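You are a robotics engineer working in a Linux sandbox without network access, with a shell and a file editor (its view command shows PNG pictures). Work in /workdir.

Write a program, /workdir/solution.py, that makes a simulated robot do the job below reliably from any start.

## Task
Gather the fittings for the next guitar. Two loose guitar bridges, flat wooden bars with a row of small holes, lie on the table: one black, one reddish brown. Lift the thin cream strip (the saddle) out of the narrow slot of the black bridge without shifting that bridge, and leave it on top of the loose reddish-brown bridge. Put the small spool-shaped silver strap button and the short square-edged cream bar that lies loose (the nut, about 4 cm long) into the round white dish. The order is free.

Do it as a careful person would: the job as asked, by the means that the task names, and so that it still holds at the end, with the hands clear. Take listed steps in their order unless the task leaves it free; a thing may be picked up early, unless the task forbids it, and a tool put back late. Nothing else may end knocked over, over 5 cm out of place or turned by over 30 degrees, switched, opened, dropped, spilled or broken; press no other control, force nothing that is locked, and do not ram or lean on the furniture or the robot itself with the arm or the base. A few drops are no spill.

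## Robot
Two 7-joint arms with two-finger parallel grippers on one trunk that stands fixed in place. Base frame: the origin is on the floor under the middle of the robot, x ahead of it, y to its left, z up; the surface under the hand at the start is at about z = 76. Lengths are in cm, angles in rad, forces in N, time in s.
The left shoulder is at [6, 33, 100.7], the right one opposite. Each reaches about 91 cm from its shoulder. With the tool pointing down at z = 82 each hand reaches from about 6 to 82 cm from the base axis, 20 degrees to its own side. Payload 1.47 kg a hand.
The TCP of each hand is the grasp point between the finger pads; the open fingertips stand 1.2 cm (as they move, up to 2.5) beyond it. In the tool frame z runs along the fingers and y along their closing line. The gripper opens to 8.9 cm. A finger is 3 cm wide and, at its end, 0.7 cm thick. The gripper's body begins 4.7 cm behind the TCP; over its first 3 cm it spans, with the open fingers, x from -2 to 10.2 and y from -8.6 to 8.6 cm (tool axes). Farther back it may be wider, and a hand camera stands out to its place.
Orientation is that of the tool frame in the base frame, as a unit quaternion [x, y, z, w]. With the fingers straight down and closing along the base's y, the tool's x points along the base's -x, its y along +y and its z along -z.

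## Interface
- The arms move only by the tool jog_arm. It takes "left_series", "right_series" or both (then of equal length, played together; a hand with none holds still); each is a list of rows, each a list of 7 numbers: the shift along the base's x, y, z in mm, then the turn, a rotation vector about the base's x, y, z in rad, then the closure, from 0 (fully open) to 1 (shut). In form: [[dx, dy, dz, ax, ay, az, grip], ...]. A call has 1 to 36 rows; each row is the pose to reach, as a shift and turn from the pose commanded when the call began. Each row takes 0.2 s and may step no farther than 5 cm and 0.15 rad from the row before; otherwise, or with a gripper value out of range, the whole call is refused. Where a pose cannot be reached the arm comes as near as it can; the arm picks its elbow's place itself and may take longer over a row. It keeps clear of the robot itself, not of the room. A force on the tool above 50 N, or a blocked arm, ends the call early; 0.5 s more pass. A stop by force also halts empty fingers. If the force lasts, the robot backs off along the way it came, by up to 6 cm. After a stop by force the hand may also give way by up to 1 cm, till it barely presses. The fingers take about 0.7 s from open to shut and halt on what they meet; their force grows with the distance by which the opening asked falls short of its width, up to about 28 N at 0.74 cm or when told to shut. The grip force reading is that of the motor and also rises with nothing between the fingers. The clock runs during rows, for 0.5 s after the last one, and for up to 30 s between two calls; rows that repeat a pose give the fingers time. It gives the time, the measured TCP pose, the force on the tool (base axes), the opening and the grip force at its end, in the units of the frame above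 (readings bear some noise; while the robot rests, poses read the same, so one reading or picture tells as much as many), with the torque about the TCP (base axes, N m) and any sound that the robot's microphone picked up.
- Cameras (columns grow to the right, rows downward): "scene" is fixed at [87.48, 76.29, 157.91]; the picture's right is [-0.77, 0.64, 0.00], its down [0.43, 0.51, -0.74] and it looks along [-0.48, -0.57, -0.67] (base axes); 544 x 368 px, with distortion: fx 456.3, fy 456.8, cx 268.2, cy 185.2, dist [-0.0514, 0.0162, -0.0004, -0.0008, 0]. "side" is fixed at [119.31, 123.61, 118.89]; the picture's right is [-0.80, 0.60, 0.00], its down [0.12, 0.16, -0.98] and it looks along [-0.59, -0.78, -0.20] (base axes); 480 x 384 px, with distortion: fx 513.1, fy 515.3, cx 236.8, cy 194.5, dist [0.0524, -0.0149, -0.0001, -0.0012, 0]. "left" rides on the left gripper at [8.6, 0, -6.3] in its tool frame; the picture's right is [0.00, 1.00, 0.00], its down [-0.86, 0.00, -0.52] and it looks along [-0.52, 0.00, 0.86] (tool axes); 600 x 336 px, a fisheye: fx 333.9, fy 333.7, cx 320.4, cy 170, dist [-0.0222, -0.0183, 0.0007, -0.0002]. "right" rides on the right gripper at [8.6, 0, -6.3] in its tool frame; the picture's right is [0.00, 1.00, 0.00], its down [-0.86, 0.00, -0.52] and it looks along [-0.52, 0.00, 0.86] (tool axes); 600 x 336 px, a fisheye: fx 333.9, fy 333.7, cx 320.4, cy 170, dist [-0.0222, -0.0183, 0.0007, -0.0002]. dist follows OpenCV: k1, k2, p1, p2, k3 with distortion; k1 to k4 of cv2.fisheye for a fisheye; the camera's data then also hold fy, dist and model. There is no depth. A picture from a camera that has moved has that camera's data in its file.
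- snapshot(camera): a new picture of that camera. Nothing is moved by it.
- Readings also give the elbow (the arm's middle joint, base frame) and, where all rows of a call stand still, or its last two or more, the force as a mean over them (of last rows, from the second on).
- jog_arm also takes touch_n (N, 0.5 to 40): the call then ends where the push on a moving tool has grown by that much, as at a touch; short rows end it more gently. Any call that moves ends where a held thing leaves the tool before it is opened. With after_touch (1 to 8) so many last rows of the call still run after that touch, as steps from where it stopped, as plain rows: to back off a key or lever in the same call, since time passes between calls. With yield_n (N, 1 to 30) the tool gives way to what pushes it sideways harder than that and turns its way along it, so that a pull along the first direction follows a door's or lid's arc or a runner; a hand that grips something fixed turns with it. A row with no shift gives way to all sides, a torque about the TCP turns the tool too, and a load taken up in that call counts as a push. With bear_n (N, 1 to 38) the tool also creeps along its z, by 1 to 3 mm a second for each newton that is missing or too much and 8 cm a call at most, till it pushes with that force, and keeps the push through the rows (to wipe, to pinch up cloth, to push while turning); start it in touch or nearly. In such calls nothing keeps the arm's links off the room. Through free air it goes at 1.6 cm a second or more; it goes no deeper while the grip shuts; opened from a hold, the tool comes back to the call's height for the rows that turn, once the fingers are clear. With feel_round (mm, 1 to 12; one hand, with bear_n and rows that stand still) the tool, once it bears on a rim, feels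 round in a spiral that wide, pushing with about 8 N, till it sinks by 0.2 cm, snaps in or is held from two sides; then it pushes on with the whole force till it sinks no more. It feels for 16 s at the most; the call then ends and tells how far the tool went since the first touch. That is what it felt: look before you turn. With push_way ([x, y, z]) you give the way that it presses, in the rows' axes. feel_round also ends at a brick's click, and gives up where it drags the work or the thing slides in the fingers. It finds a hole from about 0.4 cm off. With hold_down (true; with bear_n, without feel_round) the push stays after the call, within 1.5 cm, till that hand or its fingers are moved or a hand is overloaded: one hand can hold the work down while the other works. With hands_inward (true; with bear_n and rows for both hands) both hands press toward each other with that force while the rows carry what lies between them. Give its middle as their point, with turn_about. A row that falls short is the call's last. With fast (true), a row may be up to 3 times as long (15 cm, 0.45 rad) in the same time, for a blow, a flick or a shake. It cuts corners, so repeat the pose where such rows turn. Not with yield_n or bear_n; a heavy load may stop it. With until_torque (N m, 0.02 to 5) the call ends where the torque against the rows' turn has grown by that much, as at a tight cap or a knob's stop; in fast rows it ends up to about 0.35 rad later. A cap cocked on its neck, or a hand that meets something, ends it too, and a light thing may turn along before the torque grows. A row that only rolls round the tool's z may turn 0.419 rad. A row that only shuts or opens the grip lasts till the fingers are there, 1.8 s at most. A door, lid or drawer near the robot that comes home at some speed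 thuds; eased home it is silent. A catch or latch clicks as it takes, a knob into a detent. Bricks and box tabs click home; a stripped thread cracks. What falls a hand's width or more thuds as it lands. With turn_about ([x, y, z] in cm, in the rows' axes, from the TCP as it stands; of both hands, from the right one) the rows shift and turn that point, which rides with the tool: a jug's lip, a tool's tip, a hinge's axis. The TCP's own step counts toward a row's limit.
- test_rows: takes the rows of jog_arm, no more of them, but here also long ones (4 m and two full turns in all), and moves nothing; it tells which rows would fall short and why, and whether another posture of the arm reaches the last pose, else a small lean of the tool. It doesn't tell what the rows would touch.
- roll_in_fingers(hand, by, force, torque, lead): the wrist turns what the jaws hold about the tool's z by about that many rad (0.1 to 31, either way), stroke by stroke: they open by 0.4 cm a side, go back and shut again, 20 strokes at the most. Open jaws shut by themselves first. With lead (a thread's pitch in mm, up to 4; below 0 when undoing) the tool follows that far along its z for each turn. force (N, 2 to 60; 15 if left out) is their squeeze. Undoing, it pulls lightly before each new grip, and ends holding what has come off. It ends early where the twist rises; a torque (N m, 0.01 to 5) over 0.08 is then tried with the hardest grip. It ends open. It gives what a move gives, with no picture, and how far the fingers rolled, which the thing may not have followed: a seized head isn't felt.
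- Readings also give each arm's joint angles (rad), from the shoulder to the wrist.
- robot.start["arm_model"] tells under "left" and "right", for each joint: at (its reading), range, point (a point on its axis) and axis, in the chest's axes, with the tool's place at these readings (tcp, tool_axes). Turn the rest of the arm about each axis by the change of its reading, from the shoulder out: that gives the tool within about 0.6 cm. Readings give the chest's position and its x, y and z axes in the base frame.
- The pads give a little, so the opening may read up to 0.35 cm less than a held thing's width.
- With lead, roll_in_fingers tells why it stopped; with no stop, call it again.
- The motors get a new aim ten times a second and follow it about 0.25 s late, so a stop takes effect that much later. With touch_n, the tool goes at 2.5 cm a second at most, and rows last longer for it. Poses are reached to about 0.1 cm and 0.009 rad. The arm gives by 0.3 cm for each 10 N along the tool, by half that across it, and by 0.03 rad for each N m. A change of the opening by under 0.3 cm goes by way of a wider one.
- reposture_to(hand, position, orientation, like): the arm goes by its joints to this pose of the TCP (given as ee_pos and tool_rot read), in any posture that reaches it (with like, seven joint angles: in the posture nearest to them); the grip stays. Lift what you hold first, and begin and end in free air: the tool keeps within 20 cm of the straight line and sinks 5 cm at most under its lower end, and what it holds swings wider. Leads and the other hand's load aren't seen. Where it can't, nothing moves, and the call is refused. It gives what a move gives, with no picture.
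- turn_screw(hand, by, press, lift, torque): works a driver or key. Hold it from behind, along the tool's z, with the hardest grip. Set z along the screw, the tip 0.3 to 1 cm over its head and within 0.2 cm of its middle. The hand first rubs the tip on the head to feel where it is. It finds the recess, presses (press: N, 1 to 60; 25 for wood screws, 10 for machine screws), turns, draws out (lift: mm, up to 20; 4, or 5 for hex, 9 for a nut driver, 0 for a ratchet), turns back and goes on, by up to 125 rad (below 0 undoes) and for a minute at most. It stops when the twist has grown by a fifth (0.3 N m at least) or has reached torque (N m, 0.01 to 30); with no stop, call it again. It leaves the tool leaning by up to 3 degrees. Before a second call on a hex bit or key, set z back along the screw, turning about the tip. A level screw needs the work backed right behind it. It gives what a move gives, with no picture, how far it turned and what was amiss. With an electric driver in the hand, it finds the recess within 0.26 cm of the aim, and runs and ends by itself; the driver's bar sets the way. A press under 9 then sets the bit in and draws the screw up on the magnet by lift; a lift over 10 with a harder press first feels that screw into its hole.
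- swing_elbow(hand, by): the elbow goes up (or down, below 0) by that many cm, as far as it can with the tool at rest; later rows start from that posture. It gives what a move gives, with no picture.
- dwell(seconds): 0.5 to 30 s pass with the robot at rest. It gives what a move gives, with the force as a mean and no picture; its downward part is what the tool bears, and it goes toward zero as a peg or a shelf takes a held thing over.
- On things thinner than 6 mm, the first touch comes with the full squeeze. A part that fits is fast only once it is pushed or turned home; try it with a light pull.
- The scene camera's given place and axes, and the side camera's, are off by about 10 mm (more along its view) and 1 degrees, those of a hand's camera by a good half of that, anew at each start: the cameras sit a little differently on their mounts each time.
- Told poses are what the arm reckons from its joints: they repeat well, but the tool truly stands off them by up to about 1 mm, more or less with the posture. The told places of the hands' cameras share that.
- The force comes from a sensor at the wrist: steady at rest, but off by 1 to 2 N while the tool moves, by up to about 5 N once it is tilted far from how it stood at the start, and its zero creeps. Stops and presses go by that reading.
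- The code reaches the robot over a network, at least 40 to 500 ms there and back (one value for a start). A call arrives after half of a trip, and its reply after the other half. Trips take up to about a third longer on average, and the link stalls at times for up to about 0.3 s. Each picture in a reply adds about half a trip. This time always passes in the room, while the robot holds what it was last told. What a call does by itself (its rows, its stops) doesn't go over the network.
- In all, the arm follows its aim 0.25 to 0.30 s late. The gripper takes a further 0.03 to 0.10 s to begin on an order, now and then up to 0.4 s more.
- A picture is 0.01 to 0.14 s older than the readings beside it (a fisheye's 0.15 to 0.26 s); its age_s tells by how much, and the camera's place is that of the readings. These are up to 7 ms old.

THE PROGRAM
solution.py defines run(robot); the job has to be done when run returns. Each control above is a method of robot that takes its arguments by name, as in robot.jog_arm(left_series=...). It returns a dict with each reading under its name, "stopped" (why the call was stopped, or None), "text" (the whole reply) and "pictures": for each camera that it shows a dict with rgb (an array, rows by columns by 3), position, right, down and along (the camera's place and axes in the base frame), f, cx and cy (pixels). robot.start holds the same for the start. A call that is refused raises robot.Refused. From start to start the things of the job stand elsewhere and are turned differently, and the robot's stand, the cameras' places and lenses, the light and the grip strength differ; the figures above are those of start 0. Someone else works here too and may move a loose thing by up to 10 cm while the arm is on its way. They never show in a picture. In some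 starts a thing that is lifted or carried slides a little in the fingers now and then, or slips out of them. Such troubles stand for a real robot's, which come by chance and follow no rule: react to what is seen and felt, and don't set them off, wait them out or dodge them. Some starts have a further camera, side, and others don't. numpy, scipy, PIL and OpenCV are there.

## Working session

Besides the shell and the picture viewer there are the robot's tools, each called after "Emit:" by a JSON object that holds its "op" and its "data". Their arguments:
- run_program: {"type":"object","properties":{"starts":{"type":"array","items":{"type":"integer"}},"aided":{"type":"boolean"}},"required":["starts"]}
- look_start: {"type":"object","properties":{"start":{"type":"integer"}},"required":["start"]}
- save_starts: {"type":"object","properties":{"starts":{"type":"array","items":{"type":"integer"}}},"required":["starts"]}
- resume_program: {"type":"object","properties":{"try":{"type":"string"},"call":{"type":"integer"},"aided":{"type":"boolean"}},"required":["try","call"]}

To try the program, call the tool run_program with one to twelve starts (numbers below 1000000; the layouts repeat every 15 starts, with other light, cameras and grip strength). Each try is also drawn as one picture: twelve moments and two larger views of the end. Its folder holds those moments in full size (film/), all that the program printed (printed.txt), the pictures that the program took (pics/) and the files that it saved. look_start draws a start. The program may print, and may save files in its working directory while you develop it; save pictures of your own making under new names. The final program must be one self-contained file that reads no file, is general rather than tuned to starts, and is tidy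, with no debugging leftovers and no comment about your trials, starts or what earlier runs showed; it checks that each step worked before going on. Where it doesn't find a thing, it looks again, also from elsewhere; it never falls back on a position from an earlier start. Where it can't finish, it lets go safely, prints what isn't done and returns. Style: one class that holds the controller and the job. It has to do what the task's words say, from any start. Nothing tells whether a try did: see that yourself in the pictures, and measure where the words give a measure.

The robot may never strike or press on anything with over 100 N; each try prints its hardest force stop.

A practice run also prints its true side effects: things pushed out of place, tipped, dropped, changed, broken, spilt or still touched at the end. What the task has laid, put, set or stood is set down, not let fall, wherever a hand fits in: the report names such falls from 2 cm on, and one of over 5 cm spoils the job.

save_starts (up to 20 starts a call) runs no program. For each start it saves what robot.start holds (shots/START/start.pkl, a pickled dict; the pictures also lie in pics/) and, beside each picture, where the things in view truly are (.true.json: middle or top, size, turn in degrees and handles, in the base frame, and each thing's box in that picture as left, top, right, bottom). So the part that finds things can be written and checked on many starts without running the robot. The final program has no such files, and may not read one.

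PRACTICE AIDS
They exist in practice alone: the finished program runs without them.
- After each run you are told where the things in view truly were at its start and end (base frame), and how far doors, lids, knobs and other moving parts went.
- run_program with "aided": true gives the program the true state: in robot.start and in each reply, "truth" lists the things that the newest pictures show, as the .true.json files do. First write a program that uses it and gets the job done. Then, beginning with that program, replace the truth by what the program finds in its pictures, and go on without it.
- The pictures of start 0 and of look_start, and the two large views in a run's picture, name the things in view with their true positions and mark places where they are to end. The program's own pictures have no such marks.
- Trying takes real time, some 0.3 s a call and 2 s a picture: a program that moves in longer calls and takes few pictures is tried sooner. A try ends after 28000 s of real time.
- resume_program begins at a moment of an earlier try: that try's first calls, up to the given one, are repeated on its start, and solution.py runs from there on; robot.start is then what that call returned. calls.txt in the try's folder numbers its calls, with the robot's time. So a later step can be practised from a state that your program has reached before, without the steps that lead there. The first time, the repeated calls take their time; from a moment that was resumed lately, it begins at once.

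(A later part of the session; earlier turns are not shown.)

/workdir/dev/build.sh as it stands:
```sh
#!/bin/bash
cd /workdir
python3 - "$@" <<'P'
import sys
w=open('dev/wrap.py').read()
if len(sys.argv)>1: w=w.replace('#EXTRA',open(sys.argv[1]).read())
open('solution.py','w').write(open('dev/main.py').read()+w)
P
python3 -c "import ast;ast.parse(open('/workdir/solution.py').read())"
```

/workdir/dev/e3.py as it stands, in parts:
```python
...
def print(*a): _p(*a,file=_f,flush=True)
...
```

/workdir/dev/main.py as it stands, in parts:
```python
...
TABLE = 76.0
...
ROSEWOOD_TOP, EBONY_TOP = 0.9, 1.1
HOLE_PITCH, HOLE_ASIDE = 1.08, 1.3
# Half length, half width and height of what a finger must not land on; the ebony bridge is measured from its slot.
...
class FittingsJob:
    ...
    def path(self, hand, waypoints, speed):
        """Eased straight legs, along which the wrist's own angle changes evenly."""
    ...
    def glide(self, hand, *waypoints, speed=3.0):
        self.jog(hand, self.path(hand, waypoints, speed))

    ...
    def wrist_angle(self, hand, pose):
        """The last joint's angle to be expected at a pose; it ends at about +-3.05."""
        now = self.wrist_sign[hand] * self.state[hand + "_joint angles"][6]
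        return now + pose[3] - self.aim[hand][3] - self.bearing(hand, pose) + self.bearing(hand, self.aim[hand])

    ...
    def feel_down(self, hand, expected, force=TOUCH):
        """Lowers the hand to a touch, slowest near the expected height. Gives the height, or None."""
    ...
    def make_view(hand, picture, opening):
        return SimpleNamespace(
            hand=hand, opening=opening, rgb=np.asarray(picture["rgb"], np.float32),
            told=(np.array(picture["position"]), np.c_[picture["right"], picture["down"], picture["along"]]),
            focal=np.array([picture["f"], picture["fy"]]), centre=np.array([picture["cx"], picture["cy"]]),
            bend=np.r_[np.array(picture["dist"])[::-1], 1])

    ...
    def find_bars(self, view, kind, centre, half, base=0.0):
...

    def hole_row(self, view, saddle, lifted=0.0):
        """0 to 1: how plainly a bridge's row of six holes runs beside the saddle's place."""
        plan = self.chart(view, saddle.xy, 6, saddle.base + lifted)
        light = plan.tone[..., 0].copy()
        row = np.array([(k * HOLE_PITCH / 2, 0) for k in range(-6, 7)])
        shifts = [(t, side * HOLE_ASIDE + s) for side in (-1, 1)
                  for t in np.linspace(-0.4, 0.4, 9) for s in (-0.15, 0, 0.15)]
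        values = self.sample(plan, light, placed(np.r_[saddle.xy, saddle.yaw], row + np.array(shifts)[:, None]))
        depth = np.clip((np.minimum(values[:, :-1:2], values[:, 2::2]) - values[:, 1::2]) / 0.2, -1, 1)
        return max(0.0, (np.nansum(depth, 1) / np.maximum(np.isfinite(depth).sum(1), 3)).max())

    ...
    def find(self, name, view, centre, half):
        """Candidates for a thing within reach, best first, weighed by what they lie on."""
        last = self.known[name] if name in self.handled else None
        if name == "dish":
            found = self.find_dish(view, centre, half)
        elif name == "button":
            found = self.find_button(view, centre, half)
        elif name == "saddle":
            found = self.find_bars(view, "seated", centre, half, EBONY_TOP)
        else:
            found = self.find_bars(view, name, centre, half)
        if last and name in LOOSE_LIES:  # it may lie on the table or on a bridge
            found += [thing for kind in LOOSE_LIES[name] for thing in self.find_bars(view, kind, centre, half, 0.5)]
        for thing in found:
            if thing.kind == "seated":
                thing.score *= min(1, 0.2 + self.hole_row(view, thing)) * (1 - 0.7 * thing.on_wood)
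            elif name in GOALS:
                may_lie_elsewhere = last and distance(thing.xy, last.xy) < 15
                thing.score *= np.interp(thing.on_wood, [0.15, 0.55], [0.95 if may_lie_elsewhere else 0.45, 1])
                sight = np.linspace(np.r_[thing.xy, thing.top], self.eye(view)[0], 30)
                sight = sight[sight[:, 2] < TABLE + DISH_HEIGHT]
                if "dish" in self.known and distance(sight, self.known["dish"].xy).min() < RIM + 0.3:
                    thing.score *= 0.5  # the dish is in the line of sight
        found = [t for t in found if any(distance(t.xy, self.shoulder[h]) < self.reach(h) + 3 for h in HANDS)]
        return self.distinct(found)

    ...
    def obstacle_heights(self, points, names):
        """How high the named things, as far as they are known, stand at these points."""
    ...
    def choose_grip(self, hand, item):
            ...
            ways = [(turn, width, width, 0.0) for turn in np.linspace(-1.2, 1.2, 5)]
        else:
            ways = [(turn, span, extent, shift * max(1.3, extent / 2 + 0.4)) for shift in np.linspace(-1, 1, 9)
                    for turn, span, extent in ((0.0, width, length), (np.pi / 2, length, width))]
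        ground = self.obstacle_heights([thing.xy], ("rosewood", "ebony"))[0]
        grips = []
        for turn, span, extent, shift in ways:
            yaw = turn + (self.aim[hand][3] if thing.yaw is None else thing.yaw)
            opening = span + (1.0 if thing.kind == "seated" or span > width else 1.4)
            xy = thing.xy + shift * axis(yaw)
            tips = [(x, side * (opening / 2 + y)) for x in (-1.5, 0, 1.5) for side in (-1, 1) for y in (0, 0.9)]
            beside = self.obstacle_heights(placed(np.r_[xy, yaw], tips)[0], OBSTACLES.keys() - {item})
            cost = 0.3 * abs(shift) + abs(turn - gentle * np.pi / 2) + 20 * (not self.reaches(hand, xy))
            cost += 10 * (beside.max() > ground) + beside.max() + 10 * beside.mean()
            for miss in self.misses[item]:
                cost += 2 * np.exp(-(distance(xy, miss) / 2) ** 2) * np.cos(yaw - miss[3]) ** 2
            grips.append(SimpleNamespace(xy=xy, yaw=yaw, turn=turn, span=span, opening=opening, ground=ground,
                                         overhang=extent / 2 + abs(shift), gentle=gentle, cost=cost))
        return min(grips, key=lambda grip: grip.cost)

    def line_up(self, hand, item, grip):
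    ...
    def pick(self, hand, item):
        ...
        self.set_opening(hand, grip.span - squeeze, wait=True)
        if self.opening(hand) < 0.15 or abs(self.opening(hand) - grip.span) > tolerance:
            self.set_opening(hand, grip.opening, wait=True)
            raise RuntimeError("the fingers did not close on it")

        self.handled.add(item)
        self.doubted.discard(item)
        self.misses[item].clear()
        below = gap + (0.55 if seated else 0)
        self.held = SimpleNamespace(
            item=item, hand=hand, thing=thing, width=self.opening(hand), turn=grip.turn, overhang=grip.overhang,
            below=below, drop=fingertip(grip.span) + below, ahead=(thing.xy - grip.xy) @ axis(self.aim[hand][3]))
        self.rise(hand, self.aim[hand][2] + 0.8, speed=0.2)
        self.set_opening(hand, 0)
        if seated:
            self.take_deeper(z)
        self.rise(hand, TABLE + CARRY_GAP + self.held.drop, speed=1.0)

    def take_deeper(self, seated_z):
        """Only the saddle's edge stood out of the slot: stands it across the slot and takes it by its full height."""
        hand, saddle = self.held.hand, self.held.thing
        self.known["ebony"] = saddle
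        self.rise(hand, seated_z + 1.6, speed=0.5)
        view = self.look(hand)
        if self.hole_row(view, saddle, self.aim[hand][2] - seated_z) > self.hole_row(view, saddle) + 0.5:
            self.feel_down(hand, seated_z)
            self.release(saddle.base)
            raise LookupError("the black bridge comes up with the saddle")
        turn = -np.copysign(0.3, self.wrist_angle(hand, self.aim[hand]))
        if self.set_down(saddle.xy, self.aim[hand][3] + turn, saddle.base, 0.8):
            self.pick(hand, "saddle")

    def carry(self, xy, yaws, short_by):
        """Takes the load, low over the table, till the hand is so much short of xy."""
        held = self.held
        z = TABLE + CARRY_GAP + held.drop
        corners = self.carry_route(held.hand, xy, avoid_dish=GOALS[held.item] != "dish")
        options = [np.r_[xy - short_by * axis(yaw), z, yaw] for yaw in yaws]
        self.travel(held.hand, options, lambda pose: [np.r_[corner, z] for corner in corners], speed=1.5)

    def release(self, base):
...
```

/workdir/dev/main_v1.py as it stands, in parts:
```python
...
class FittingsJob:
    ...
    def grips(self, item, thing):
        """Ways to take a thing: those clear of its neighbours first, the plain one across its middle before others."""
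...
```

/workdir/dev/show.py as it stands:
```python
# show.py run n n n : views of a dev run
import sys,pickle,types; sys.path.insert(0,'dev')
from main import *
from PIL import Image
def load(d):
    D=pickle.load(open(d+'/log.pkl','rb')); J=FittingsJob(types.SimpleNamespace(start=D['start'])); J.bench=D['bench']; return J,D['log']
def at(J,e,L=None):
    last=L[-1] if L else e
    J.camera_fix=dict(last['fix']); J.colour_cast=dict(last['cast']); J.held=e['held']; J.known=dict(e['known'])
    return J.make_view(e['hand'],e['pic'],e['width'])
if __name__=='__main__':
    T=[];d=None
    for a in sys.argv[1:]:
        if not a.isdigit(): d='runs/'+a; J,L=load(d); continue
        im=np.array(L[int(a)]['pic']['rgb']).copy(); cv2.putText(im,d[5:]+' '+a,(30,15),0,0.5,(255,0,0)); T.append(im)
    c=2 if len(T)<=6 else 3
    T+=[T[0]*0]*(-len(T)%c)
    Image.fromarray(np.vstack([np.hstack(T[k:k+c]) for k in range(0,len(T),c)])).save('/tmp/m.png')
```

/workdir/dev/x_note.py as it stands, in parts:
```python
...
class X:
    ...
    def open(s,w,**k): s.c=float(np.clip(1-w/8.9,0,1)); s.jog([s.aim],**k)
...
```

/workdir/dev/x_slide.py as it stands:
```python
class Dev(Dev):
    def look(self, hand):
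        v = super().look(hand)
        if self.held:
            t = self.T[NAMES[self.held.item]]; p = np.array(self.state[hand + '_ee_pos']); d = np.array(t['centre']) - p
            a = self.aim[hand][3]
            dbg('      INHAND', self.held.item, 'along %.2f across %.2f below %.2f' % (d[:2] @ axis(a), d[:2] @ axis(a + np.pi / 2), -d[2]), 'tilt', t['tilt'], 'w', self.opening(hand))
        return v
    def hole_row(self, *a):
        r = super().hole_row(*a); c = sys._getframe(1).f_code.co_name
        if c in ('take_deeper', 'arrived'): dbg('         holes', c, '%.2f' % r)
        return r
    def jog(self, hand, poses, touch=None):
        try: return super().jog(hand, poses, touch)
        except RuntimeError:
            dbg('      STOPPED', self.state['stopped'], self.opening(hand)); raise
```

Emit:
{"op": "run_program", "data": {"starts": [106,113,117,4007,6004,102011,156000,277505,331509], "aided": true}}

```text
start 106: the program ran to its end; ended at 244 s after 135 calls; force stops 0; side effects: none; picture: runs/031_start106/film.png
truly, at the start (base frame, cm): bone saddle middle [69.2, 10.3, 77.1], turned -33.0 degrees; rosewood bridge middle [35.8, -19.1, 76.4], turned -112.0 degrees; strap button middle [38.4, -2.6, 76.7], turned 70.0 degrees; glue dish middle [46.1, -25.8, 77.7], turned 178.0 degrees; bone nut middle [32.1, -0.5, 76.3], turned 138.0 degrees; ebony bridge middle [68.9, 9.7, 76.7], turned -33.0 degrees; notebook cover middle [64.0, 52.9, 77.0], turned to -0.0 degrees (shut 0.0, open 170.0); black notebook middle [64.0, 52.9, 76.5], turned 8.0 degrees
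truly, at the end (base frame, cm): bone saddle middle [36.1, -18.9, 77.3], turned -111.0 degrees; rosewood bridge middle [35.8, -19.1, 76.4], turned -112.0 degrees; strap button middle [46.8, -25.6, 77.5], turned 96.0 degrees; glue dish middle [46.1, -25.8, 77.7], turned 178.0 degrees; bone nut middle [45.2, -26.1, 77.1], turned 97.0 degrees; ebony bridge middle [68.9, 9.7, 76.7], turned -33.0 degrees; glue brush middle [63.5, -59.0, 76.8], turned 92.0 degrees; notebook cover middle [64.0, 52.9, 77.0], turned to -0.0 degrees (shut 0.0, open 170.0); black notebook middle [64.0, 52.9, 76.5], turned 8.0 degrees; moisture meter key middle [66.6, -80.4, 78.2], slid to -0.0 (shut 0.0, open 0.2); moisture meter middle [67.1, -78.5, 77.1], turned 75.0 degrees; beeswax block middle [77.0, -74.0, 77.0], turned 60.0 degrees; felt buffing block middle [77.0, -84.0, 77.5], turned 20.0 degrees
truly, parts that move: notebook cover turns from 0 (shut) to 170 (open) degrees: -0 at the start, -0 to -0 on the way, -0 at the end; moisture meter key slides from 0 (shut) to 2 (open) mm: -0 at the start, -0 to -0 on the way, -0 at the end
All three fittings are in place.

start 113: the program ran to its end; ended at 198 s after 138 calls; force stops 0; side effects: none; picture: runs/031_start113/film.png
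truly, at the start (base frame, cm): bone saddle middle [69.2, 15.3, 77.1], turned -33.0 degrees; rosewood bridge middle [52.8, -16.6, 76.4], turned -159.0 degrees; strap button middle [45.4, -24.1, 76.7], turned -143.0 degrees; glue dish middle [53.0, -28.5, 77.7], turned -87.0 degrees; bone nut middle [50.1, -6.5, 76.3], turned 41.0 degrees; ebony bridge middle [68.9, 14.7, 76.7], turned -33.0 degrees; notebook cover middle [64.0, 57.9, 77.0], turned to -0.0 degrees (shut 0.0, open 170.0); black notebook middle [64.0, 57.9, 76.5], turned 8.0 degrees
truly, at the end (base frame, cm): bone saddle middle [52.2, -16.6, 77.3], turned -159.0 degrees; rosewood bridge middle [52.8, -16.6, 76.4], turned -159.0 degrees; strap button middle [53.1, -28.4, 77.5], turned -163.0 degrees; glue dish middle [53.0, -28.5, 77.7], turned -87.0 degrees; bone nut middle [53.4, -29.6, 77.1], turned 15.0 degrees; ebony bridge middle [68.9, 14.7, 76.7], turned -33.0 degrees; notebook cover middle [64.0, 57.9, 77.0], turned to -0.0 degrees (shut 0.0, open 170.0); black notebook middle [64.0, 57.9, 76.5], turned 8.0 degrees; glue brush middle [63.5, -54.0, 76.8], turned 92.0 degrees; moisture meter key middle [66.6, -75.4, 78.2], slid to -0.0 (shut 0.0, open 0.2); moisture meter middle [67.1, -73.5, 77.1], turned 75.0 degrees; beeswax block middle [77.0, -69.0, 77.0], turned 60.0 degrees; felt buffing block middle [77.0, -79.0, 77.5], turned 20.0 degrees
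truly, parts that move: notebook cover turns from 0 (shut) to 170 (open) degrees: -0 at the start, -0 to -0 on the way, -0 at the end; moisture meter key slides from 0 (shut) to 2 (open) mm: -0 at the start, -0 to -0 on the way, -0 at the end
All three fittings are in place.

start 117: the program ran to its end; ended at 232 s after 136 calls; force stops 0; side effects: none; picture: runs/031_start117/film.png
truly, at the start (base frame, cm): bone saddle middle [69.2, 10.3, 77.1], turned -33.0 degrees; rosewood bridge middle [31.6, -6.6, 76.4], turned -76.0 degrees; strap button middle [46.6, -11.0, 76.7], turned -128.0 degrees; glue dish middle [54.4, -28.5, 77.7], turned -68.0 degrees; bone nut middle [34.4, -37.7, 76.3], turned -53.0 degrees; ebony bridge middle [68.9, 9.7, 76.7], turned -33.0 degrees; paper note middle [64.8, -1.7, 76.2], its own corners [[62.8, -7.1, 76.0], [69.9, -4.2, 76.1], [66.7, 3.6, 76.3], [59.6, 0.8, 76.0]], 100% lying open; pebble middle [70.1, -0.3, 76.9], turned 50.0 degrees; bridge pin middle [74.0, -0.3, 76.6], turned 25.0 degrees; pebble middle [76.8, 1.9, 76.9], turned 0.0 degrees; glue brush middle [63.5, -59.0, 76.8], turned 92.0 degrees; bridge pin middle [79.8, 1.2, 76.6], turned 12.0 degrees
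truly, at the end (base frame, cm): bone saddle middle [31.8, -7.0, 77.3], turned 104.0 degrees; rosewood bridge middle [31.6, -6.6, 76.4], turned -76.0 degrees; strap button middle [54.5, -28.4, 77.5], turned 143.0 degrees; glue dish middle [54.3, -28.7, 77.7], turned -69.0 degrees; bone nut middle [53.7, -29.4, 77.1], turned -39.0 degrees; ebony bridge middle [68.9, 9.7, 76.7], turned -33.0 degrees; glue brush middle [63.5, -59.0, 76.8], turned 92.0 degrees; notebook cover middle [64.0, 52.9, 77.0], turned to -0.0 degrees (shut 0.0, open 170.0); black notebook middle [64.0, 52.9, 76.5], turned 8.0 degrees; moisture meter key middle [66.6, -80.4, 78.2], slid to -0.0 (shut 0.0, open 0.2); moisture meter middle [67.1, -78.5, 77.1], turned 75.0 degrees; beeswax block middle [77.0, -74.0, 77.0], turned 60.0 degrees; felt buffing block middle [77.0, -84.0, 77.5], turned 20.0 degrees
truly, parts that move: notebook cover turns from 0 (shut) to 170 (open) degrees: -0 at the start, -0 to -0 on the way, -0 at the end; moisture meter key slides from 0 (shut) to 2 (open) mm: -0 at the start, -0 to -0 on the way, -0 at the end
All three fittings are in place.

start 4007: the program ran to its end; ended at 226 s after 132 calls; force stops 0; side effects: none; picture: runs/031_start4007/film.png
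truly, at the start (base frame, cm): bone saddle middle [69.2, 20.3, 77.1], turned -33.0 degrees; rosewood bridge middle [39.3, 8.5, 76.4], turned 166.0 degrees; strap button middle [40.9, -7.4, 76.7], turned 60.0 degrees; glue dish middle [33.5, -24.8, 77.7], turned -174.0 degrees; bone nut middle [48.0, -27.5, 76.3], turned -103.0 degrees; ebony bridge middle [68.9, 19.7, 76.7], turned -33.0 degrees; notebook cover middle [64.0, 62.9, 77.0], turned to -0.0 degrees (shut 0.0, open 170.0); black notebook middle [64.0, 62.9, 76.5], turned 8.0 degrees
truly, at the end (base frame, cm): bone saddle middle [39.6, 8.4, 77.3], turned 166.0 degrees; rosewood bridge middle [39.3, 8.5, 76.4], turned 166.0 degrees; strap button middle [32.9, -24.7, 77.5], turned 90.0 degrees; glue dish middle [33.5, -24.8, 77.7], turned -174.0 degrees; bone nut middle [34.2, -24.8, 77.1], turned -93.0 degrees; ebony bridge middle [68.9, 19.7, 76.7], turned -33.0 degrees; notebook cover middle [64.0, 62.9, 77.0], turned to -0.0 degrees (shut 0.0, open 170.0); black notebook middle [64.0, 62.9, 76.5], turned 8.0 degrees; moisture meter key middle [66.6, -70.4, 78.2], slid to -0.0 (shut 0.0, open 0.2); moisture meter middle [67.1, -68.5, 77.1], turned 75.0 degrees; glue brush middle [63.5, -49.0, 76.8], turned 92.0 degrees; beeswax block middle [77.0, -64.0, 77.0], turned 60.0 degrees; felt buffing block middle [77.0, -74.0, 77.5], turned 20.0 degrees
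truly, parts that move: notebook cover turns from 0 (shut) to 170 (open) degrees: -0 at the start, -0 to -0 on the way, -0 at the end; moisture meter key slides from 0 (shut) to 2 (open) mm: -0 at the start, -0 to -0 on the way, -0 at the end
All three fittings are in place.

start 6004: the program ran to its end; ended at 221 s after 133 calls; force stops 0; side effects: none; picture: runs/031_start6004/film.png
truly, at the start (base frame, cm): bone saddle middle [74.2, 20.3, 77.1], turned -33.0 degrees; rosewood bridge middle [55.0, 9.9, 76.4], turned -180.0 degrees; strap button middle [61.4, -14.9, 76.7], turned -126.0 degrees; glue dish middle [54.4, 2.3, 77.7], turned -15.0 degrees; bone nut middle [46.7, -30.9, 76.3], turned 49.0 degrees; ebony bridge middle [73.9, 19.7, 76.7], turned -33.0 degrees; notebook cover middle [69.0, 62.9, 77.0], turned to -0.0 degrees (shut 0.0, open 170.0); black notebook middle [69.0, 62.9, 76.5], turned 8.0 degrees
truly, at the end (base frame, cm): bone saddle middle [55.3, 9.9, 77.3], turned -180.0 degrees; rosewood bridge middle [55.0, 9.9, 76.4], turned -180.0 degrees; strap button middle [53.8, 2.5, 77.5], turned -98.0 degrees; glue dish middle [54.4, 2.3, 77.7], turned -15.0 degrees; bone nut middle [55.4, 2.1, 77.1], turned 84.0 degrees; ebony bridge middle [73.9, 19.7, 76.7], turned -33.0 degrees; notebook cover middle [69.0, 62.9, 77.0], turned to -0.0 degrees (shut 0.0, open 170.0); black notebook middle [69.0, 62.9, 76.5], turned 8.0 degrees; moisture meter key middle [71.6, -70.4, 78.2], slid to -0.0 (shut 0.0, open 0.2); moisture meter middle [72.1, -68.5, 77.1], turned 75.0 degrees; glue brush middle [68.5, -49.0, 76.8], turned 92.0 degrees; beeswax block middle [82.0, -64.0, 77.0], turned 60.0 degrees; felt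 buffing block middle [82.0, -74.0, 77.5], turned 20.0 degrees
truly, parts that move: notebook cover turns from 0 (shut) to 170 (open) degrees: -0 at the start, -0 to -0 on the way, -0 at the end; moisture meter key slides from 0 (shut) to 2 (open) mm: -0 at the start, -0 to -0 on the way, -0 at the end
All three fittings are in place.

start 102011: the program ran to its end; ended at 212 s after 134 calls; force stops 0; side effects: none; picture: runs/031_start102011/film.png
truly, at the start (base frame, cm): bone saddle middle [69.2, 20.3, 77.1], turned -33.0 degrees; rosewood bridge middle [50.1, -5.7, 76.4], turned -62.0 degrees; strap button middle [30.2, -6.8, 76.7], turned -118.0 degrees; glue dish middle [43.7, -25.1, 77.7], turned 75.0 degrees; bone nut middle [48.4, -33.5, 76.3], turned -11.0 degrees; ebony bridge middle [68.9, 19.7, 76.7], turned -33.0 degrees; notebook cover middle [64.0, 62.9, 77.0], turned to -0.0 degrees (shut 0.0, open 170.0); black notebook middle [64.0, 62.9, 76.5], turned 8.0 degrees
truly, at the end (base frame, cm): bone saddle middle [50.3, -5.8, 77.3], turned 119.0 degrees; rosewood bridge middle [50.1, -5.7, 76.4], turned -62.0 degrees; strap button middle [43.8, -24.6, 77.5], turned -176.0 degrees; glue dish middle [43.7, -25.0, 77.7], turned 75.0 degrees; bone nut middle [43.9, -26.1, 77.1], turned 5.0 degrees; ebony bridge middle [68.9, 19.7, 76.7], turned -33.0 degrees; notebook cover middle [64.0, 62.9, 77.0], turned to -0.0 degrees (shut 0.0, open 170.0); black notebook middle [64.0, 62.9, 76.5], turned 8.0 degrees; moisture meter key middle [66.6, -70.4, 78.2], slid to -0.0 (shut 0.0, open 0.2); moisture meter middle [67.1, -68.5, 77.1], turned 75.0 degrees; glue brush middle [63.5, -49.0, 76.8], turned 92.0 degrees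; beeswax block middle [77.0, -64.0, 77.0], turned 60.0 degrees; felt buffing block middle [77.0, -74.0, 77.5], turned 20.0 degrees
truly, parts that move: notebook cover turns from 0 (shut) to 170 (open) degrees: -0 at the start, -0 to -0 on the way, -0 at the end; moisture meter key slides from 0 (shut) to 2 (open) mm: -0 at the start, -0 to -0 on the way, -0 at the end
All three fittings are in place.

start 156000: the program ran to its end; ended at 222 s after 134 calls; force stops 0; side effects: none; picture: runs/031_start156000/film.png
truly, at the start (base frame, cm): bone saddle middle [74.2, 20.3, 77.1], turned -33.0 degrees; rosewood bridge middle [52.4, -10.7, 76.4], turned 109.0 degrees; strap button middle [35.8, 1.4, 76.7], turned 110.0 degrees; glue dish middle [63.2, -6.0, 77.7], turned 69.0 degrees; bone nut middle [43.5, -24.6, 76.3], turned -98.0 degrees; ebony bridge middle [73.9, 19.7, 76.7], turned -33.0 degrees; notebook cover middle [69.0, 62.9, 77.0], turned to -0.0 degrees (shut 0.0, open 170.0); black notebook middle [69.0, 62.9, 76.5], turned 8.0 degrees
truly, at the end (base frame, cm): bone saddle middle [52.2, -10.2, 77.3], turned 109.0 degrees; rosewood bridge middle [52.4, -10.7, 76.4], turned 108.0 degrees; strap button middle [62.9, -6.1, 77.5], turned 98.0 degrees; glue dish middle [63.2, -6.0, 77.7], turned 69.0 degrees; bone nut middle [64.5, -5.9, 77.1], turned -86.0 degrees; ebony bridge middle [73.9, 19.7, 76.7], turned -33.0 degrees; notebook cover middle [69.0, 62.9, 77.0], turned to -0.0 degrees (shut 0.0, open 170.0); black notebook middle [69.0, 62.9, 76.5], turned 8.0 degrees; moisture meter key middle [71.6, -70.4, 78.2], slid to -0.0 (shut 0.0, open 0.2); moisture meter middle [72.1, -68.5, 77.1], turned 75.0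 degrees; glue brush middle [68.5, -49.0, 76.8], turned 92.0 degrees; beeswax block middle [82.0, -64.0, 77.0], turned 60.0 degrees; felt buffing block middle [82.0, -74.0, 77.5], turned 20.0 degrees
truly, parts that move: notebook cover turns from 0 (shut) to 170 (open) degrees: -0 at the start, -0 to -0 on the way, -0 at the end; moisture meter key slides from 0 (shut) to 2 (open) mm: -0 at the start, -0 to -0 on the way, -0 at the end
All three fittings are in place.

start 277505: the program ran to its end; ended at 250 s after 133 calls; force stops 0; side effects: none; picture: runs/031_start277505/film.png
truly, at the start (base frame, cm): bone saddle middle [69.2, 15.3, 77.1], turned -33.0 degrees; rosewood bridge middle [43.2, -2.6, 76.4], turned -109.0 degrees; strap button middle [30.1, -14.7, 76.7], turned 167.0 degrees; glue dish middle [42.1, -25.6, 77.7], turned 15.0 degrees; bone nut middle [55.3, -33.2, 76.3], turned 29.0 degrees; ebony bridge middle [68.9, 14.7, 76.7], turned -33.0 degrees; notebook cover middle [64.0, 57.9, 77.0], turned to -0.0 degrees (shut 0.0, open 170.0); black notebook middle [64.0, 57.9, 76.5], turned 8.0 degrees
truly, at the end (base frame, cm): bone saddle middle [43.2, -2.3, 77.3], turned -109.0 degrees; rosewood bridge middle [43.2, -2.6, 76.4], turned -109.0 degrees; strap button middle [42.2, -25.4, 77.5], turned -138.0 degrees; glue dish middle [42.3, -25.8, 77.7], turned 14.0 degrees; bone nut middle [43.0, -26.5, 77.1], turned 38.0 degrees; ebony bridge middle [68.9, 14.7, 76.7], turned -33.0 degrees; notebook cover middle [64.0, 57.9, 77.0], turned to -0.0 degrees (shut 0.0, open 170.0); glue brush middle [63.5, -54.0, 76.8], turned 92.0 degrees; black notebook middle [64.0, 57.9, 76.5], turned 8.0 degrees; moisture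 meter key middle [66.6, -75.4, 78.2], slid to -0.0 (shut 0.0, open 0.2); moisture meter middle [67.1, -73.5, 77.1], turned 75.0 degrees; beeswax block middle [77.0, -69.0, 77.0], turned 60.0 degrees; felt buffing block middle [77.0, -79.0, 77.5], turned 20.0 degrees
truly, parts that move: notebook cover turns from 0 (shut) to 170 (open) degrees: -0 at the start, -0 to -0 on the way, -0 at the end; moisture meter key slides from 0 (shut) to 2 (open) mm: -0 at the start, -0 to -0 on the way, -0 at the end
All three fittings are in place.

start 331509: the program ran to its end; ended at 208 s after 133 calls; force stops 0; side effects: none; picture: runs/031_start331509/film.png
truly, at the start (base frame, cm): bone saddle middle [74.2, 20.3, 77.1], turned -33.0 degrees; rosewood bridge middle [48.1, -2.6, 76.4], turned -9.0 degrees; strap button middle [50.3, -15.8, 76.7], turned 26.0 degrees; glue dish middle [46.4, -25.3, 77.7], turned 23.0 degrees; bone nut middle [33.5, -16.9, 76.3], turned 78.0 degrees; ebony bridge middle [73.9, 19.7, 76.7], turned -33.0 degrees; notebook cover middle [69.0, 62.9, 77.0], turned to -0.0 degrees (shut 0.0, open 170.0); black notebook middle [69.0, 62.9, 76.5], turned 8.0 degrees
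truly, at the end (base frame, cm): bone saddle middle [48.4, -2.9, 77.3], turned 171.0 degrees; rosewood bridge middle [48.1, -2.7, 76.4], turned -9.0 degrees; strap button middle [46.1, -24.9, 77.5], turned 60.0 degrees; glue dish middle [46.4, -25.3, 77.7], turned 23.0 degrees; bone nut middle [47.2, -25.7, 77.1], turned 58.0 degrees; ebony bridge middle [73.9, 19.7, 76.7], turned -33.0 degrees; notebook cover middle [69.0, 62.9, 77.0], turned to -0.0 degrees (shut 0.0, open 170.0); black notebook middle [69.0, 62.9, 76.5], turned 8.0 degrees; moisture meter key middle [71.6, -70.4, 78.2], slid to -0.0 (shut 0.0, open 0.2); moisture meter middle [72.1, -68.5, 77.1], turned 75.0 degrees; glue brush middle [68.5, -49.0, 76.8], turned 92.0 degrees; beeswax block middle [82.0, -64.0, 77.0], turned 60.0 degrees; felt buffing block middle [82.0, -74.0, 77.5], turned 20.0 degrees
truly, parts that move: notebook cover turns from 0 (shut) to 170 (open) degrees: -0 at the start, -0 to -0 on the way, -0 at the end; moisture meter key slides from 0 (shut) to 2 (open) mm: -0 at the start, -0 to -0 on the way, -0 at the end
All three fittings are in place.
```

```bash
cd /workdir && cp dev/main.py solution.py; for s in 106 113 117 4007 6004 102011 156000 277505 331509; do echo "=== $s"; awk '/ARRIVED button/{f=1} f' runs/031_start$s/dev.txt | grep -E "INHAND|touch|holes|bars (upr|flat)" | sed -E 's/\[[^]]*\]//g; s/^ *[0-9.]* *//; s/INHAND saddle along/IN/; s/across [-0-9.]* //; s/ w 0.[0-9]*//; s/holes take_deeper/h/; s/\|.*//; s/bars upright upright/up/' | tr '\n' ';' ; echo; done
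```

```text
=== 106
touch pick  off 0.05;IN -0.08 below 2.54 tilt 2;h 1.00;h 1.00;touch set_down  off 0.06;up 0.72  err(+0.15,+0.04,0.1) ;touch pick  off 0.05;IN 3.91 below 2.27 tilt 4;IN 3.90 below 2.33 tilt 4;touch set_down  off 0.3;up 0.90  err(-0.02,+0.07,-0.3);bars flat ;holes arrived 0.01;
=== 113
touch pick  off 0.0;IN 0.01 below 2.51 tilt 4;h 0.33;h 0.67;touch set_down  off -0.02;up 0.77  err(-0.02,-0.26,0.1) ;touch pick  off -0.01;IN 3.90 below 2.21 tilt 3;IN 3.98 below 2.23 tilt 3;IN 3.87 below 2.11 tilt 3;IN 3.92 below 2.17 tilt 3;touch set_down  off 0.27;up 0.94  err(+0.06,-0.15,-0.2);bars flat ;holes arrived 0.00;
=== 117
touch pick  off 0.0;IN -0.04 below 2.51 tilt 3;h 0.14;h 0.33;touch set_down  off -0.0;up 0.76  err(+0.15,+0.10,0.5) ;touch pick  off 0.02;IN 3.99 below 2.04 tilt 0;IN 4.00 below 2.05 tilt 0;touch set_down  off 0.01;up 0.95  err(-0.00,-0.12,0.2) ;bars flat flat 0.18  err(+2.97,+5.05,-14.0);holes arrived 0.03;
=== 4007
touch pick  off 0.05;IN -0.20 below 2.63 tilt 1;h 0.33;h 0.67;touch set_down  off 0.02;up 0.65  err(+0.04,+0.00,-0.4) ;touch pick  off 0.04;IN 3.91 below 2.16 tilt 1;IN 3.96 below 2.15 tilt 1;touch set_down  off 0.16;up 0.90  err(-0.08,+0.13,0.0) ;bars flat flat 0.22  err(+6.65,-2.24,5.8);holes arrived 0.07;
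=== 6004
touch pick  off -0.01;IN -0.01 below 2.53 tilt 1;h 0.48;h 1.00;touch set_down  off -0.04;up 0.73  err(-0.06,-0.05,-0.2) ;touch pick  off -0.02;IN 3.98 below 2.14 tilt 0;IN 3.93 below 2.10 tilt 0;touch set_down  off -0.0;up 0.93  err(+0.09,-0.18,0.5) ;bars flat flat 0.34  err(+6.01,+7.46,47.6) ;holes arrived 0.02;
=== 102011
touch pick  off 0.01;IN -0.28 below 2.59 tilt 0;h 0.33;h 0.85;touch set_down  off 0.01;up 0.66  err(+0.08,-0.02,-0.1) ;touch pick  off 0.02;IN 3.83 below 2.19 tilt 2;IN 3.79 below 2.19 tilt 2;touch set_down  off 0.21;up 0.97  err(-0.19,-0.08,0.3);bars flat ;holes arrived 0.00;
=== 156000
touch pick  off 0.05;IN 0.01 below 2.61 tilt 1;h 0.33;h 0.67;touch set_down  off -0.01;up 0.68  err(+0.09,-0.12,-0.2) ;touch pick  off 0.04;IN 4.03 below 2.21 tilt 2;IN 4.10 below 2.24 tilt 2;touch set_down  off 0.05;up 0.81  err(-0.07,+0.03,-0.1);bars flat ;holes arrived 0.00;
=== 277505
touch pick  off -0.01;IN -0.01 below 2.60 tilt 2;h 0.33;h 1.00;touch set_down  off -0.04;up 0.64  err(+0.04,-0.05,-0.2) ;touch pick  off 0.02;IN 4.00 below 2.25 tilt 3;IN 3.97 below 2.24 tilt 3;touch set_down  off 0.25;up 0.96  err(-0.13,-0.04,0.3);bars flat ;holes arrived 0.02;
=== 331509
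touch pick  off 0.03;IN -0.20 below 2.57 tilt 2;h 0.67;h 1.00;touch set_down  off 0.01;up 0.75  err(+0.15,+0.02,0.4) ;touch pick  off 0.03;IN 3.82 below 2.10 tilt 0;IN 3.84 below 2.10 tilt 0;touch set_down  off 0.01;up 0.94  err(-0.06,+0.06,-0.4);bars flat ;holes arrived 0.02;
```

```bash
cd /workdir && python3 - <<'E'
p='dev/main.py'; s=open(p).read()
def rep(a,b):
    global s
    assert s.count(a)==1,a
    s=s.replace(a,b)
rep('''        if thing.kind == "seated":
            ways = [(0.0, width, length, 0.0)]
''','''        on_ebony = thing.base >= TABLE + EBONY_TOP  # in the slot or stood across it
        if on_ebony:
            ways = [(0.0, width, length, 0.0)]
''')
rep('''            opening = span + (1.0 if thing.kind == "seated" or span > width else 1.4)
''','''            opening = span + (1.0 if on_ebony or span > width else 1.4)
''')
rep('''            grips.append(SimpleNamespace(xy=xy, yaw=yaw, turn=turn, span=span, opening=opening, ground=ground,
                                         overhang=extent / 2 + abs(shift), gentle=gentle, cost=cost))
''','''            grips.append(SimpleNamespace(
                xy=xy, yaw=yaw, turn=turn, span=span, opening=opening, overhang=extent / 2 + abs(shift), cost=cost,
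                gentle=gentle, lowest=thing.base if on_ebony else TABLE, ground=max(TABLE + ground, thing.base * on_ebony)))
''')
open(p,'w').write(s)
E
grep -n "def choose_grip" -A 34 dev/main.py; grep -n "    def pick" -A 20 dev/main.py
```

```text
866:    def choose_grip(self, hand, item):
867-        """Across the middle if there is room; else nearer to an end or end to end, and away from grips that missed.
868-
869-        A flat strip that may lie on paper is best taken end to end, and gently, or the fingers ride over it.
870-        """
871-        thing = self.known[item]
872-        gentle = thing.kind == "flat" and thing.on_wood < 0.5
873-        length, width = BUTTON if item == "button" else BARS[thing.kind][:2]
874-        on_ebony = thing.base >= TABLE + EBONY_TOP  # in the slot or stood across it
875-        if on_ebony:
876-            ways = [(0.0, width, length, 0.0)]
877-        elif thing.yaw is None:
878-            ways = [(turn, width, width, 0.0) for turn in np.linspace(-1.2, 1.2, 5)]
879-        else:
880-            ways = [(turn, span, extent, shift * max(1.3, extent / 2 + 0.4)) for shift in np.linspace(-1, 1, 9)
881-                    for turn, span, extent in ((0.0, width, length), (np.pi / 2, length, width))]
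882-        ground = self.obstacle_heights([thing.xy], ("rosewood", "ebony"))[0]
883-        grips = []
884-        for turn, span, extent, shift in ways:
885-            yaw = turn + (self.aim[hand][3] if thing.yaw is None else thing.yaw)
886-            opening = span + (1.0 if on_ebony or span > width else 1.4)
887-            xy = thing.xy + shift * axis(yaw)
888-            tips = [(x, side * (opening / 2 + y)) for x in (-1.5, 0, 1.5) for side in (-1, 1) for y in (0, 0.9)]
889-            beside = self.obstacle_heights(placed(np.r_[xy, yaw], tips)[0], OBSTACLES.keys() - {item})
890-            cost = 0.3 * abs(shift) + abs(turn - gentle * np.pi / 2) + 20 * (not self.reaches(hand, xy))
891-            cost += 10 * (beside.max() > ground) + beside.max() + 10 * beside.mean()
892-            for miss in self.misses[item]:
893-                cost += 2 * np.exp(-(distance(xy, miss) / 2) ** 2) * np.cos(yaw - miss[3]) ** 2
894-            grips.append(SimpleNamespace(
895-                xy=xy, yaw=yaw, turn=turn, span=span, opening=opening, overhang=extent / 2 + abs(shift), cost=cost,
896-                gentle=gentle, lowest=thing.base if on_ebony else TABLE, ground=max(TABLE + ground, thing.base * on_ebony)))
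897-        return min(grips, key=lambda grip: grip.cost)
898-
899-    def line_up(self, hand, item, grip):
900-        """Hovers with the thing between the fingers; a last look sets the line on which they close."""
923:    def pick(self, hand, item):
924-        thing, grip = self.known[item], self.choose_grip(hand, item)
925-        self.line_up(hand, item, grip)
926-        seated, tip = thing.kind == "seated", fingertip(grip.opening)
927-        floor = thing.base if thing.base >= TABLE + EBONY_TOP else TABLE
928-        z = self.feel_down(hand, floor + tip)
929-        leeway = 0.8 if grip.gentle else min(thing.top - thing.base + 0.2, 1.1)
930-        if z is None or z > max(floor, TABLE + grip.ground) + tip + leeway:
931-            raise RuntimeError("the fingers did not come down beside it")
932-        stretch = fingertip(np.clip(1.76, grip.span, grip.opening)) - tip  # the closing fingers reach farther
933-        gap = 0.02 if item == "saddle" else 0.08
934-        self.jog(hand, [self.aim[hand] + (0, 0, stretch + gap, 0)])
935-        squeeze, tolerance = (0.3, 0.2) if grip.gentle else (1.6, 0.85)  # a firm squeeze may roll a bar over
936-        self.set_opening(hand, grip.span - squeeze, wait=True)
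937-        if self.opening(hand) < 0.15 or abs(self.opening(hand) - grip.span) > tolerance:
938-            self.set_opening(hand, grip.opening, wait=True)
939-            raise RuntimeError("the fingers did not close on it")
940-
941-        self.handled.add(item)
942-        self.doubted.discard(item)
943-        self.misses[item].clear()
```

```bash
cd /workdir && for f in runs/0{07,08,09,10,11,12,13,14,17,18,19,20,21,22,24,25,26,27,30}_*/dev.txt; do grep -h "holes" $f 2>/dev/null | head -2 | awk '{printf "%s ", $NF} END {if (NR) print ""}'; done | sort | uniq -c | sort -k2,2nr | head -40; python3 dev/show.py 031_start106 $(grep -B3 "holes take_deeper" runs/031_start106/dev.txt | grep -oP "look \K[0-9]+" | head -1) 031_start117 $(grep -B3 "holes take_deeper" runs/031_start117/dev.txt | grep -oP "look \K[0-9]+" | head -1 | awk '{print $1, $1+1}') 030_start106 $(grep -B3 "holes" runs/030_start106/dev.txt | grep -oP "look \K[0-9]+" | head -1)
```

```text
      1 0.34 1.00 
      9 0.33 1.00 
      1 0.31 0.00 
      1 0.30 1.00 
      1 0.24 1.00 
      1 0.23 1.00 
      1 0.22 1.00 
      1 0.21 1.00 
      1 0.20 0.33 
      1 0.20 0.67 
      1 0.19 1.00 
      1 0.18 1.00 
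      4 0.17 1.00 
      3 0.15 1.00 
      2 0.14 1.00 
      5 0.13 1.00 
      1 0.12 0.33 
      6 0.12 1.00 
      1 0.10 0.01 
      1 0.10 0.67 
      1 0.10 1.00 
      1 0.09 0.24 
      1 0.09 1.00 
      4 0.08 1.00 
      2 0.07 1.00 
      6 0.06 1.00 
      2 0.05 1.00 
      5 0.04 1.00 
      1 0.03 1.00 
      1 0.02 1.00 
```

View /tmp/m.png

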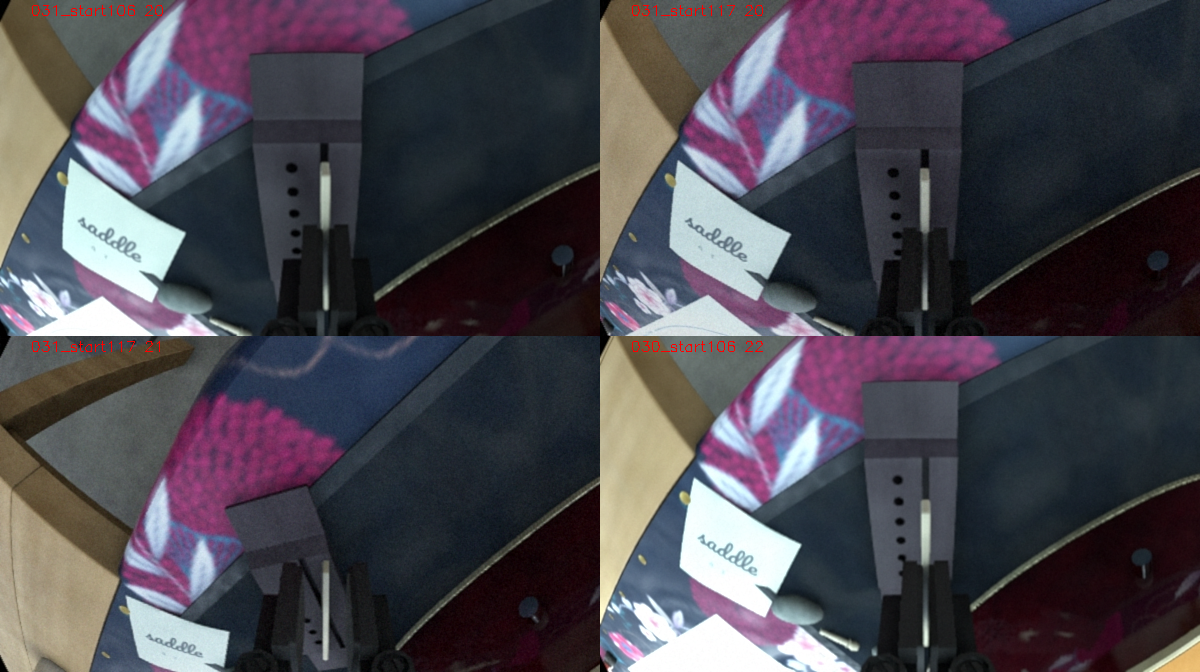

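```bash
cd /workdir && python3 - <<'E'
p='dev/main.py'; s=open(p).read()
def rep(a,b):
    global s
    assert s.count(a)==1,a
    s=s.replace(a,b)
rep('''        ground = self.obstacle_heights([thing.xy], ("rosewood", "ebony"))[0]
        grips = []
''','''        ground = EBONY_TOP if on_ebony else self.obstacle_heights([thing.xy], ("rosewood", "ebony"))[0]
        floors = TABLE + np.array([ground * on_ebony, ground])  # the lowest and highest that the fingers may meet
        grips = []
''')
rep('''            grips.append(SimpleNamespace(
                xy=xy, yaw=yaw, turn=turn, span=span, opening=opening, overhang=extent / 2 + abs(shift), cost=cost,
                gentle=gentle, lowest=thing.base if on_ebony else TABLE, ground=max(TABLE + ground, thing.base * on_ebony)))
''','''            grips.append(SimpleNamespace(xy=xy, yaw=yaw, turn=turn, span=span, opening=opening, floors=floors,
                                         overhang=extent / 2 + abs(shift), gentle=gentle, cost=cost))
''')
rep('''        floor = thing.base if thing.base >= TABLE + EBONY_TOP else TABLE
        z = self.feel_down(hand, floor + tip)
''','''        lowest, highest = grip.floors + tip
        z = self.feel_down(hand, lowest)
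''')
rep('''z > max(floor, TABLE + grip.ground) + tip + leeway:''','''z > highest + leeway:''')
a=s.index('    def take_deeper'); b=s.index('    def carry(self')
s=s[:a]+'''    def take_deeper(self, seated_z):
        """Only the saddle's edge stood out of the slot: stands it across the slot and takes it by its full height."""
        hand, saddle = self.held.hand, self.held.thing
        self.known["ebony"] = saddle
        clear = np.r_[self.aim[hand][:2], seated_z + 1.6, self.aim[hand][3]]
        self.glide(hand, clear, clear - (0, 0, 0, np.copysign(0.3, self.wrist_angle(hand, clear))), speed=0.5)
        z = self.feel_down(hand, saddle.base + self.held.drop)
        self.release(saddle.base)
        if z is None or z < seated_z + SLOT_DEPTH / 2:
            raise RuntimeError("it has not come out of its slot")
        self.pick(hand, "saddle")

'''+s[b:]
rep('''        below = gap + (0.55 if seated else 0)''','''        below = gap + SLOT_DEPTH * seated''')
rep('''HOLE_PITCH, HOLE_ASIDE = 1.08, 1.3''','''HOLE_PITCH, HOLE_ASIDE, SLOT_DEPTH = 1.08, 1.3, 0.55''')
rep('''    def hole_row(self, view, saddle, lifted=0.0):''','''    def hole_row(self, view, saddle):''')
rep('''saddle.base + lifted)''','''saddle.base)''')
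open(p,'w').write(s)
E
awk 'length>120' dev/main.py; cat > dev/t19.py <<'E'
# slot check on the picture in which the saddle sat in the rosewood's slot, and on logged normal ends
import sys,glob,json; sys.path.insert(0,'dev')
from show import *
J,L=load('runs/031_start277505')
at(J,L[-1],L); J.held=None
j=json.load(open('runs/028_start277505/pics/152_left.json')); print(j.keys())
E
python3 dev/t19.py; cat runs/028_start277505/pics/152_left.json
```

```text
dict_keys(['position', 'right', 'down', 'along', 'f', 'cx', 'cy', 'fy', 'dist', 'model', 'age_s'])
{"position": [46.3, 7.23, 96.68], "right": [0.9478, -0.3187, 0.0114], "down": [-0.2777, -0.8075, 0.5203], "along": [-0.1566, -0.4963, -0.8539], "f": 333.9, "cx": 320.4, "cy": 170.0, "fy": 333.7, "dist": [-0.0222, -0.0183, 0.0007, -0.0002], "model": "fisheye", "age_s": 0.223}
```

```bash
cd /workdir && cat > dev/t19.py <<'E'
import sys,glob,json; sys.path.insert(0,'dev')
from show import *
J,L=load('runs/031_start277505')
at(J,L[-1],L); J.held=None
j=json.load(open('runs/028_start277505/pics/152_left.json')); j['rgb']=np.array(Image.open('runs/028_start277505/pics/152_left.png').convert('RGB'))
v=J.make_view('left',j,2.5); goal=J.find('rosewood',v,(43,-3),13)[0]; print(goal)
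for kind in ('upright','flat'):
    for t in J.find_bars(v,kind,goal.xy,3,ROSEWOOD_TOP): print(kind,round(t.score,2),t.xy,'holes',J.hole_row(v,t))
E
python3 dev/t19.py; bash dev/build.sh dev/x_slide.py
```

```text
namespace(kind='rosewood', xy=array([43.24790467, -2.43863468]), yaw=np.float64(1.241342063368051), base=76.0, top=76.55, score=np.float64(1.0), on_wood=np.float64(0.927297251032482))
upright 0.92 [43.89413237 -2.61048973] holes 1.0
```

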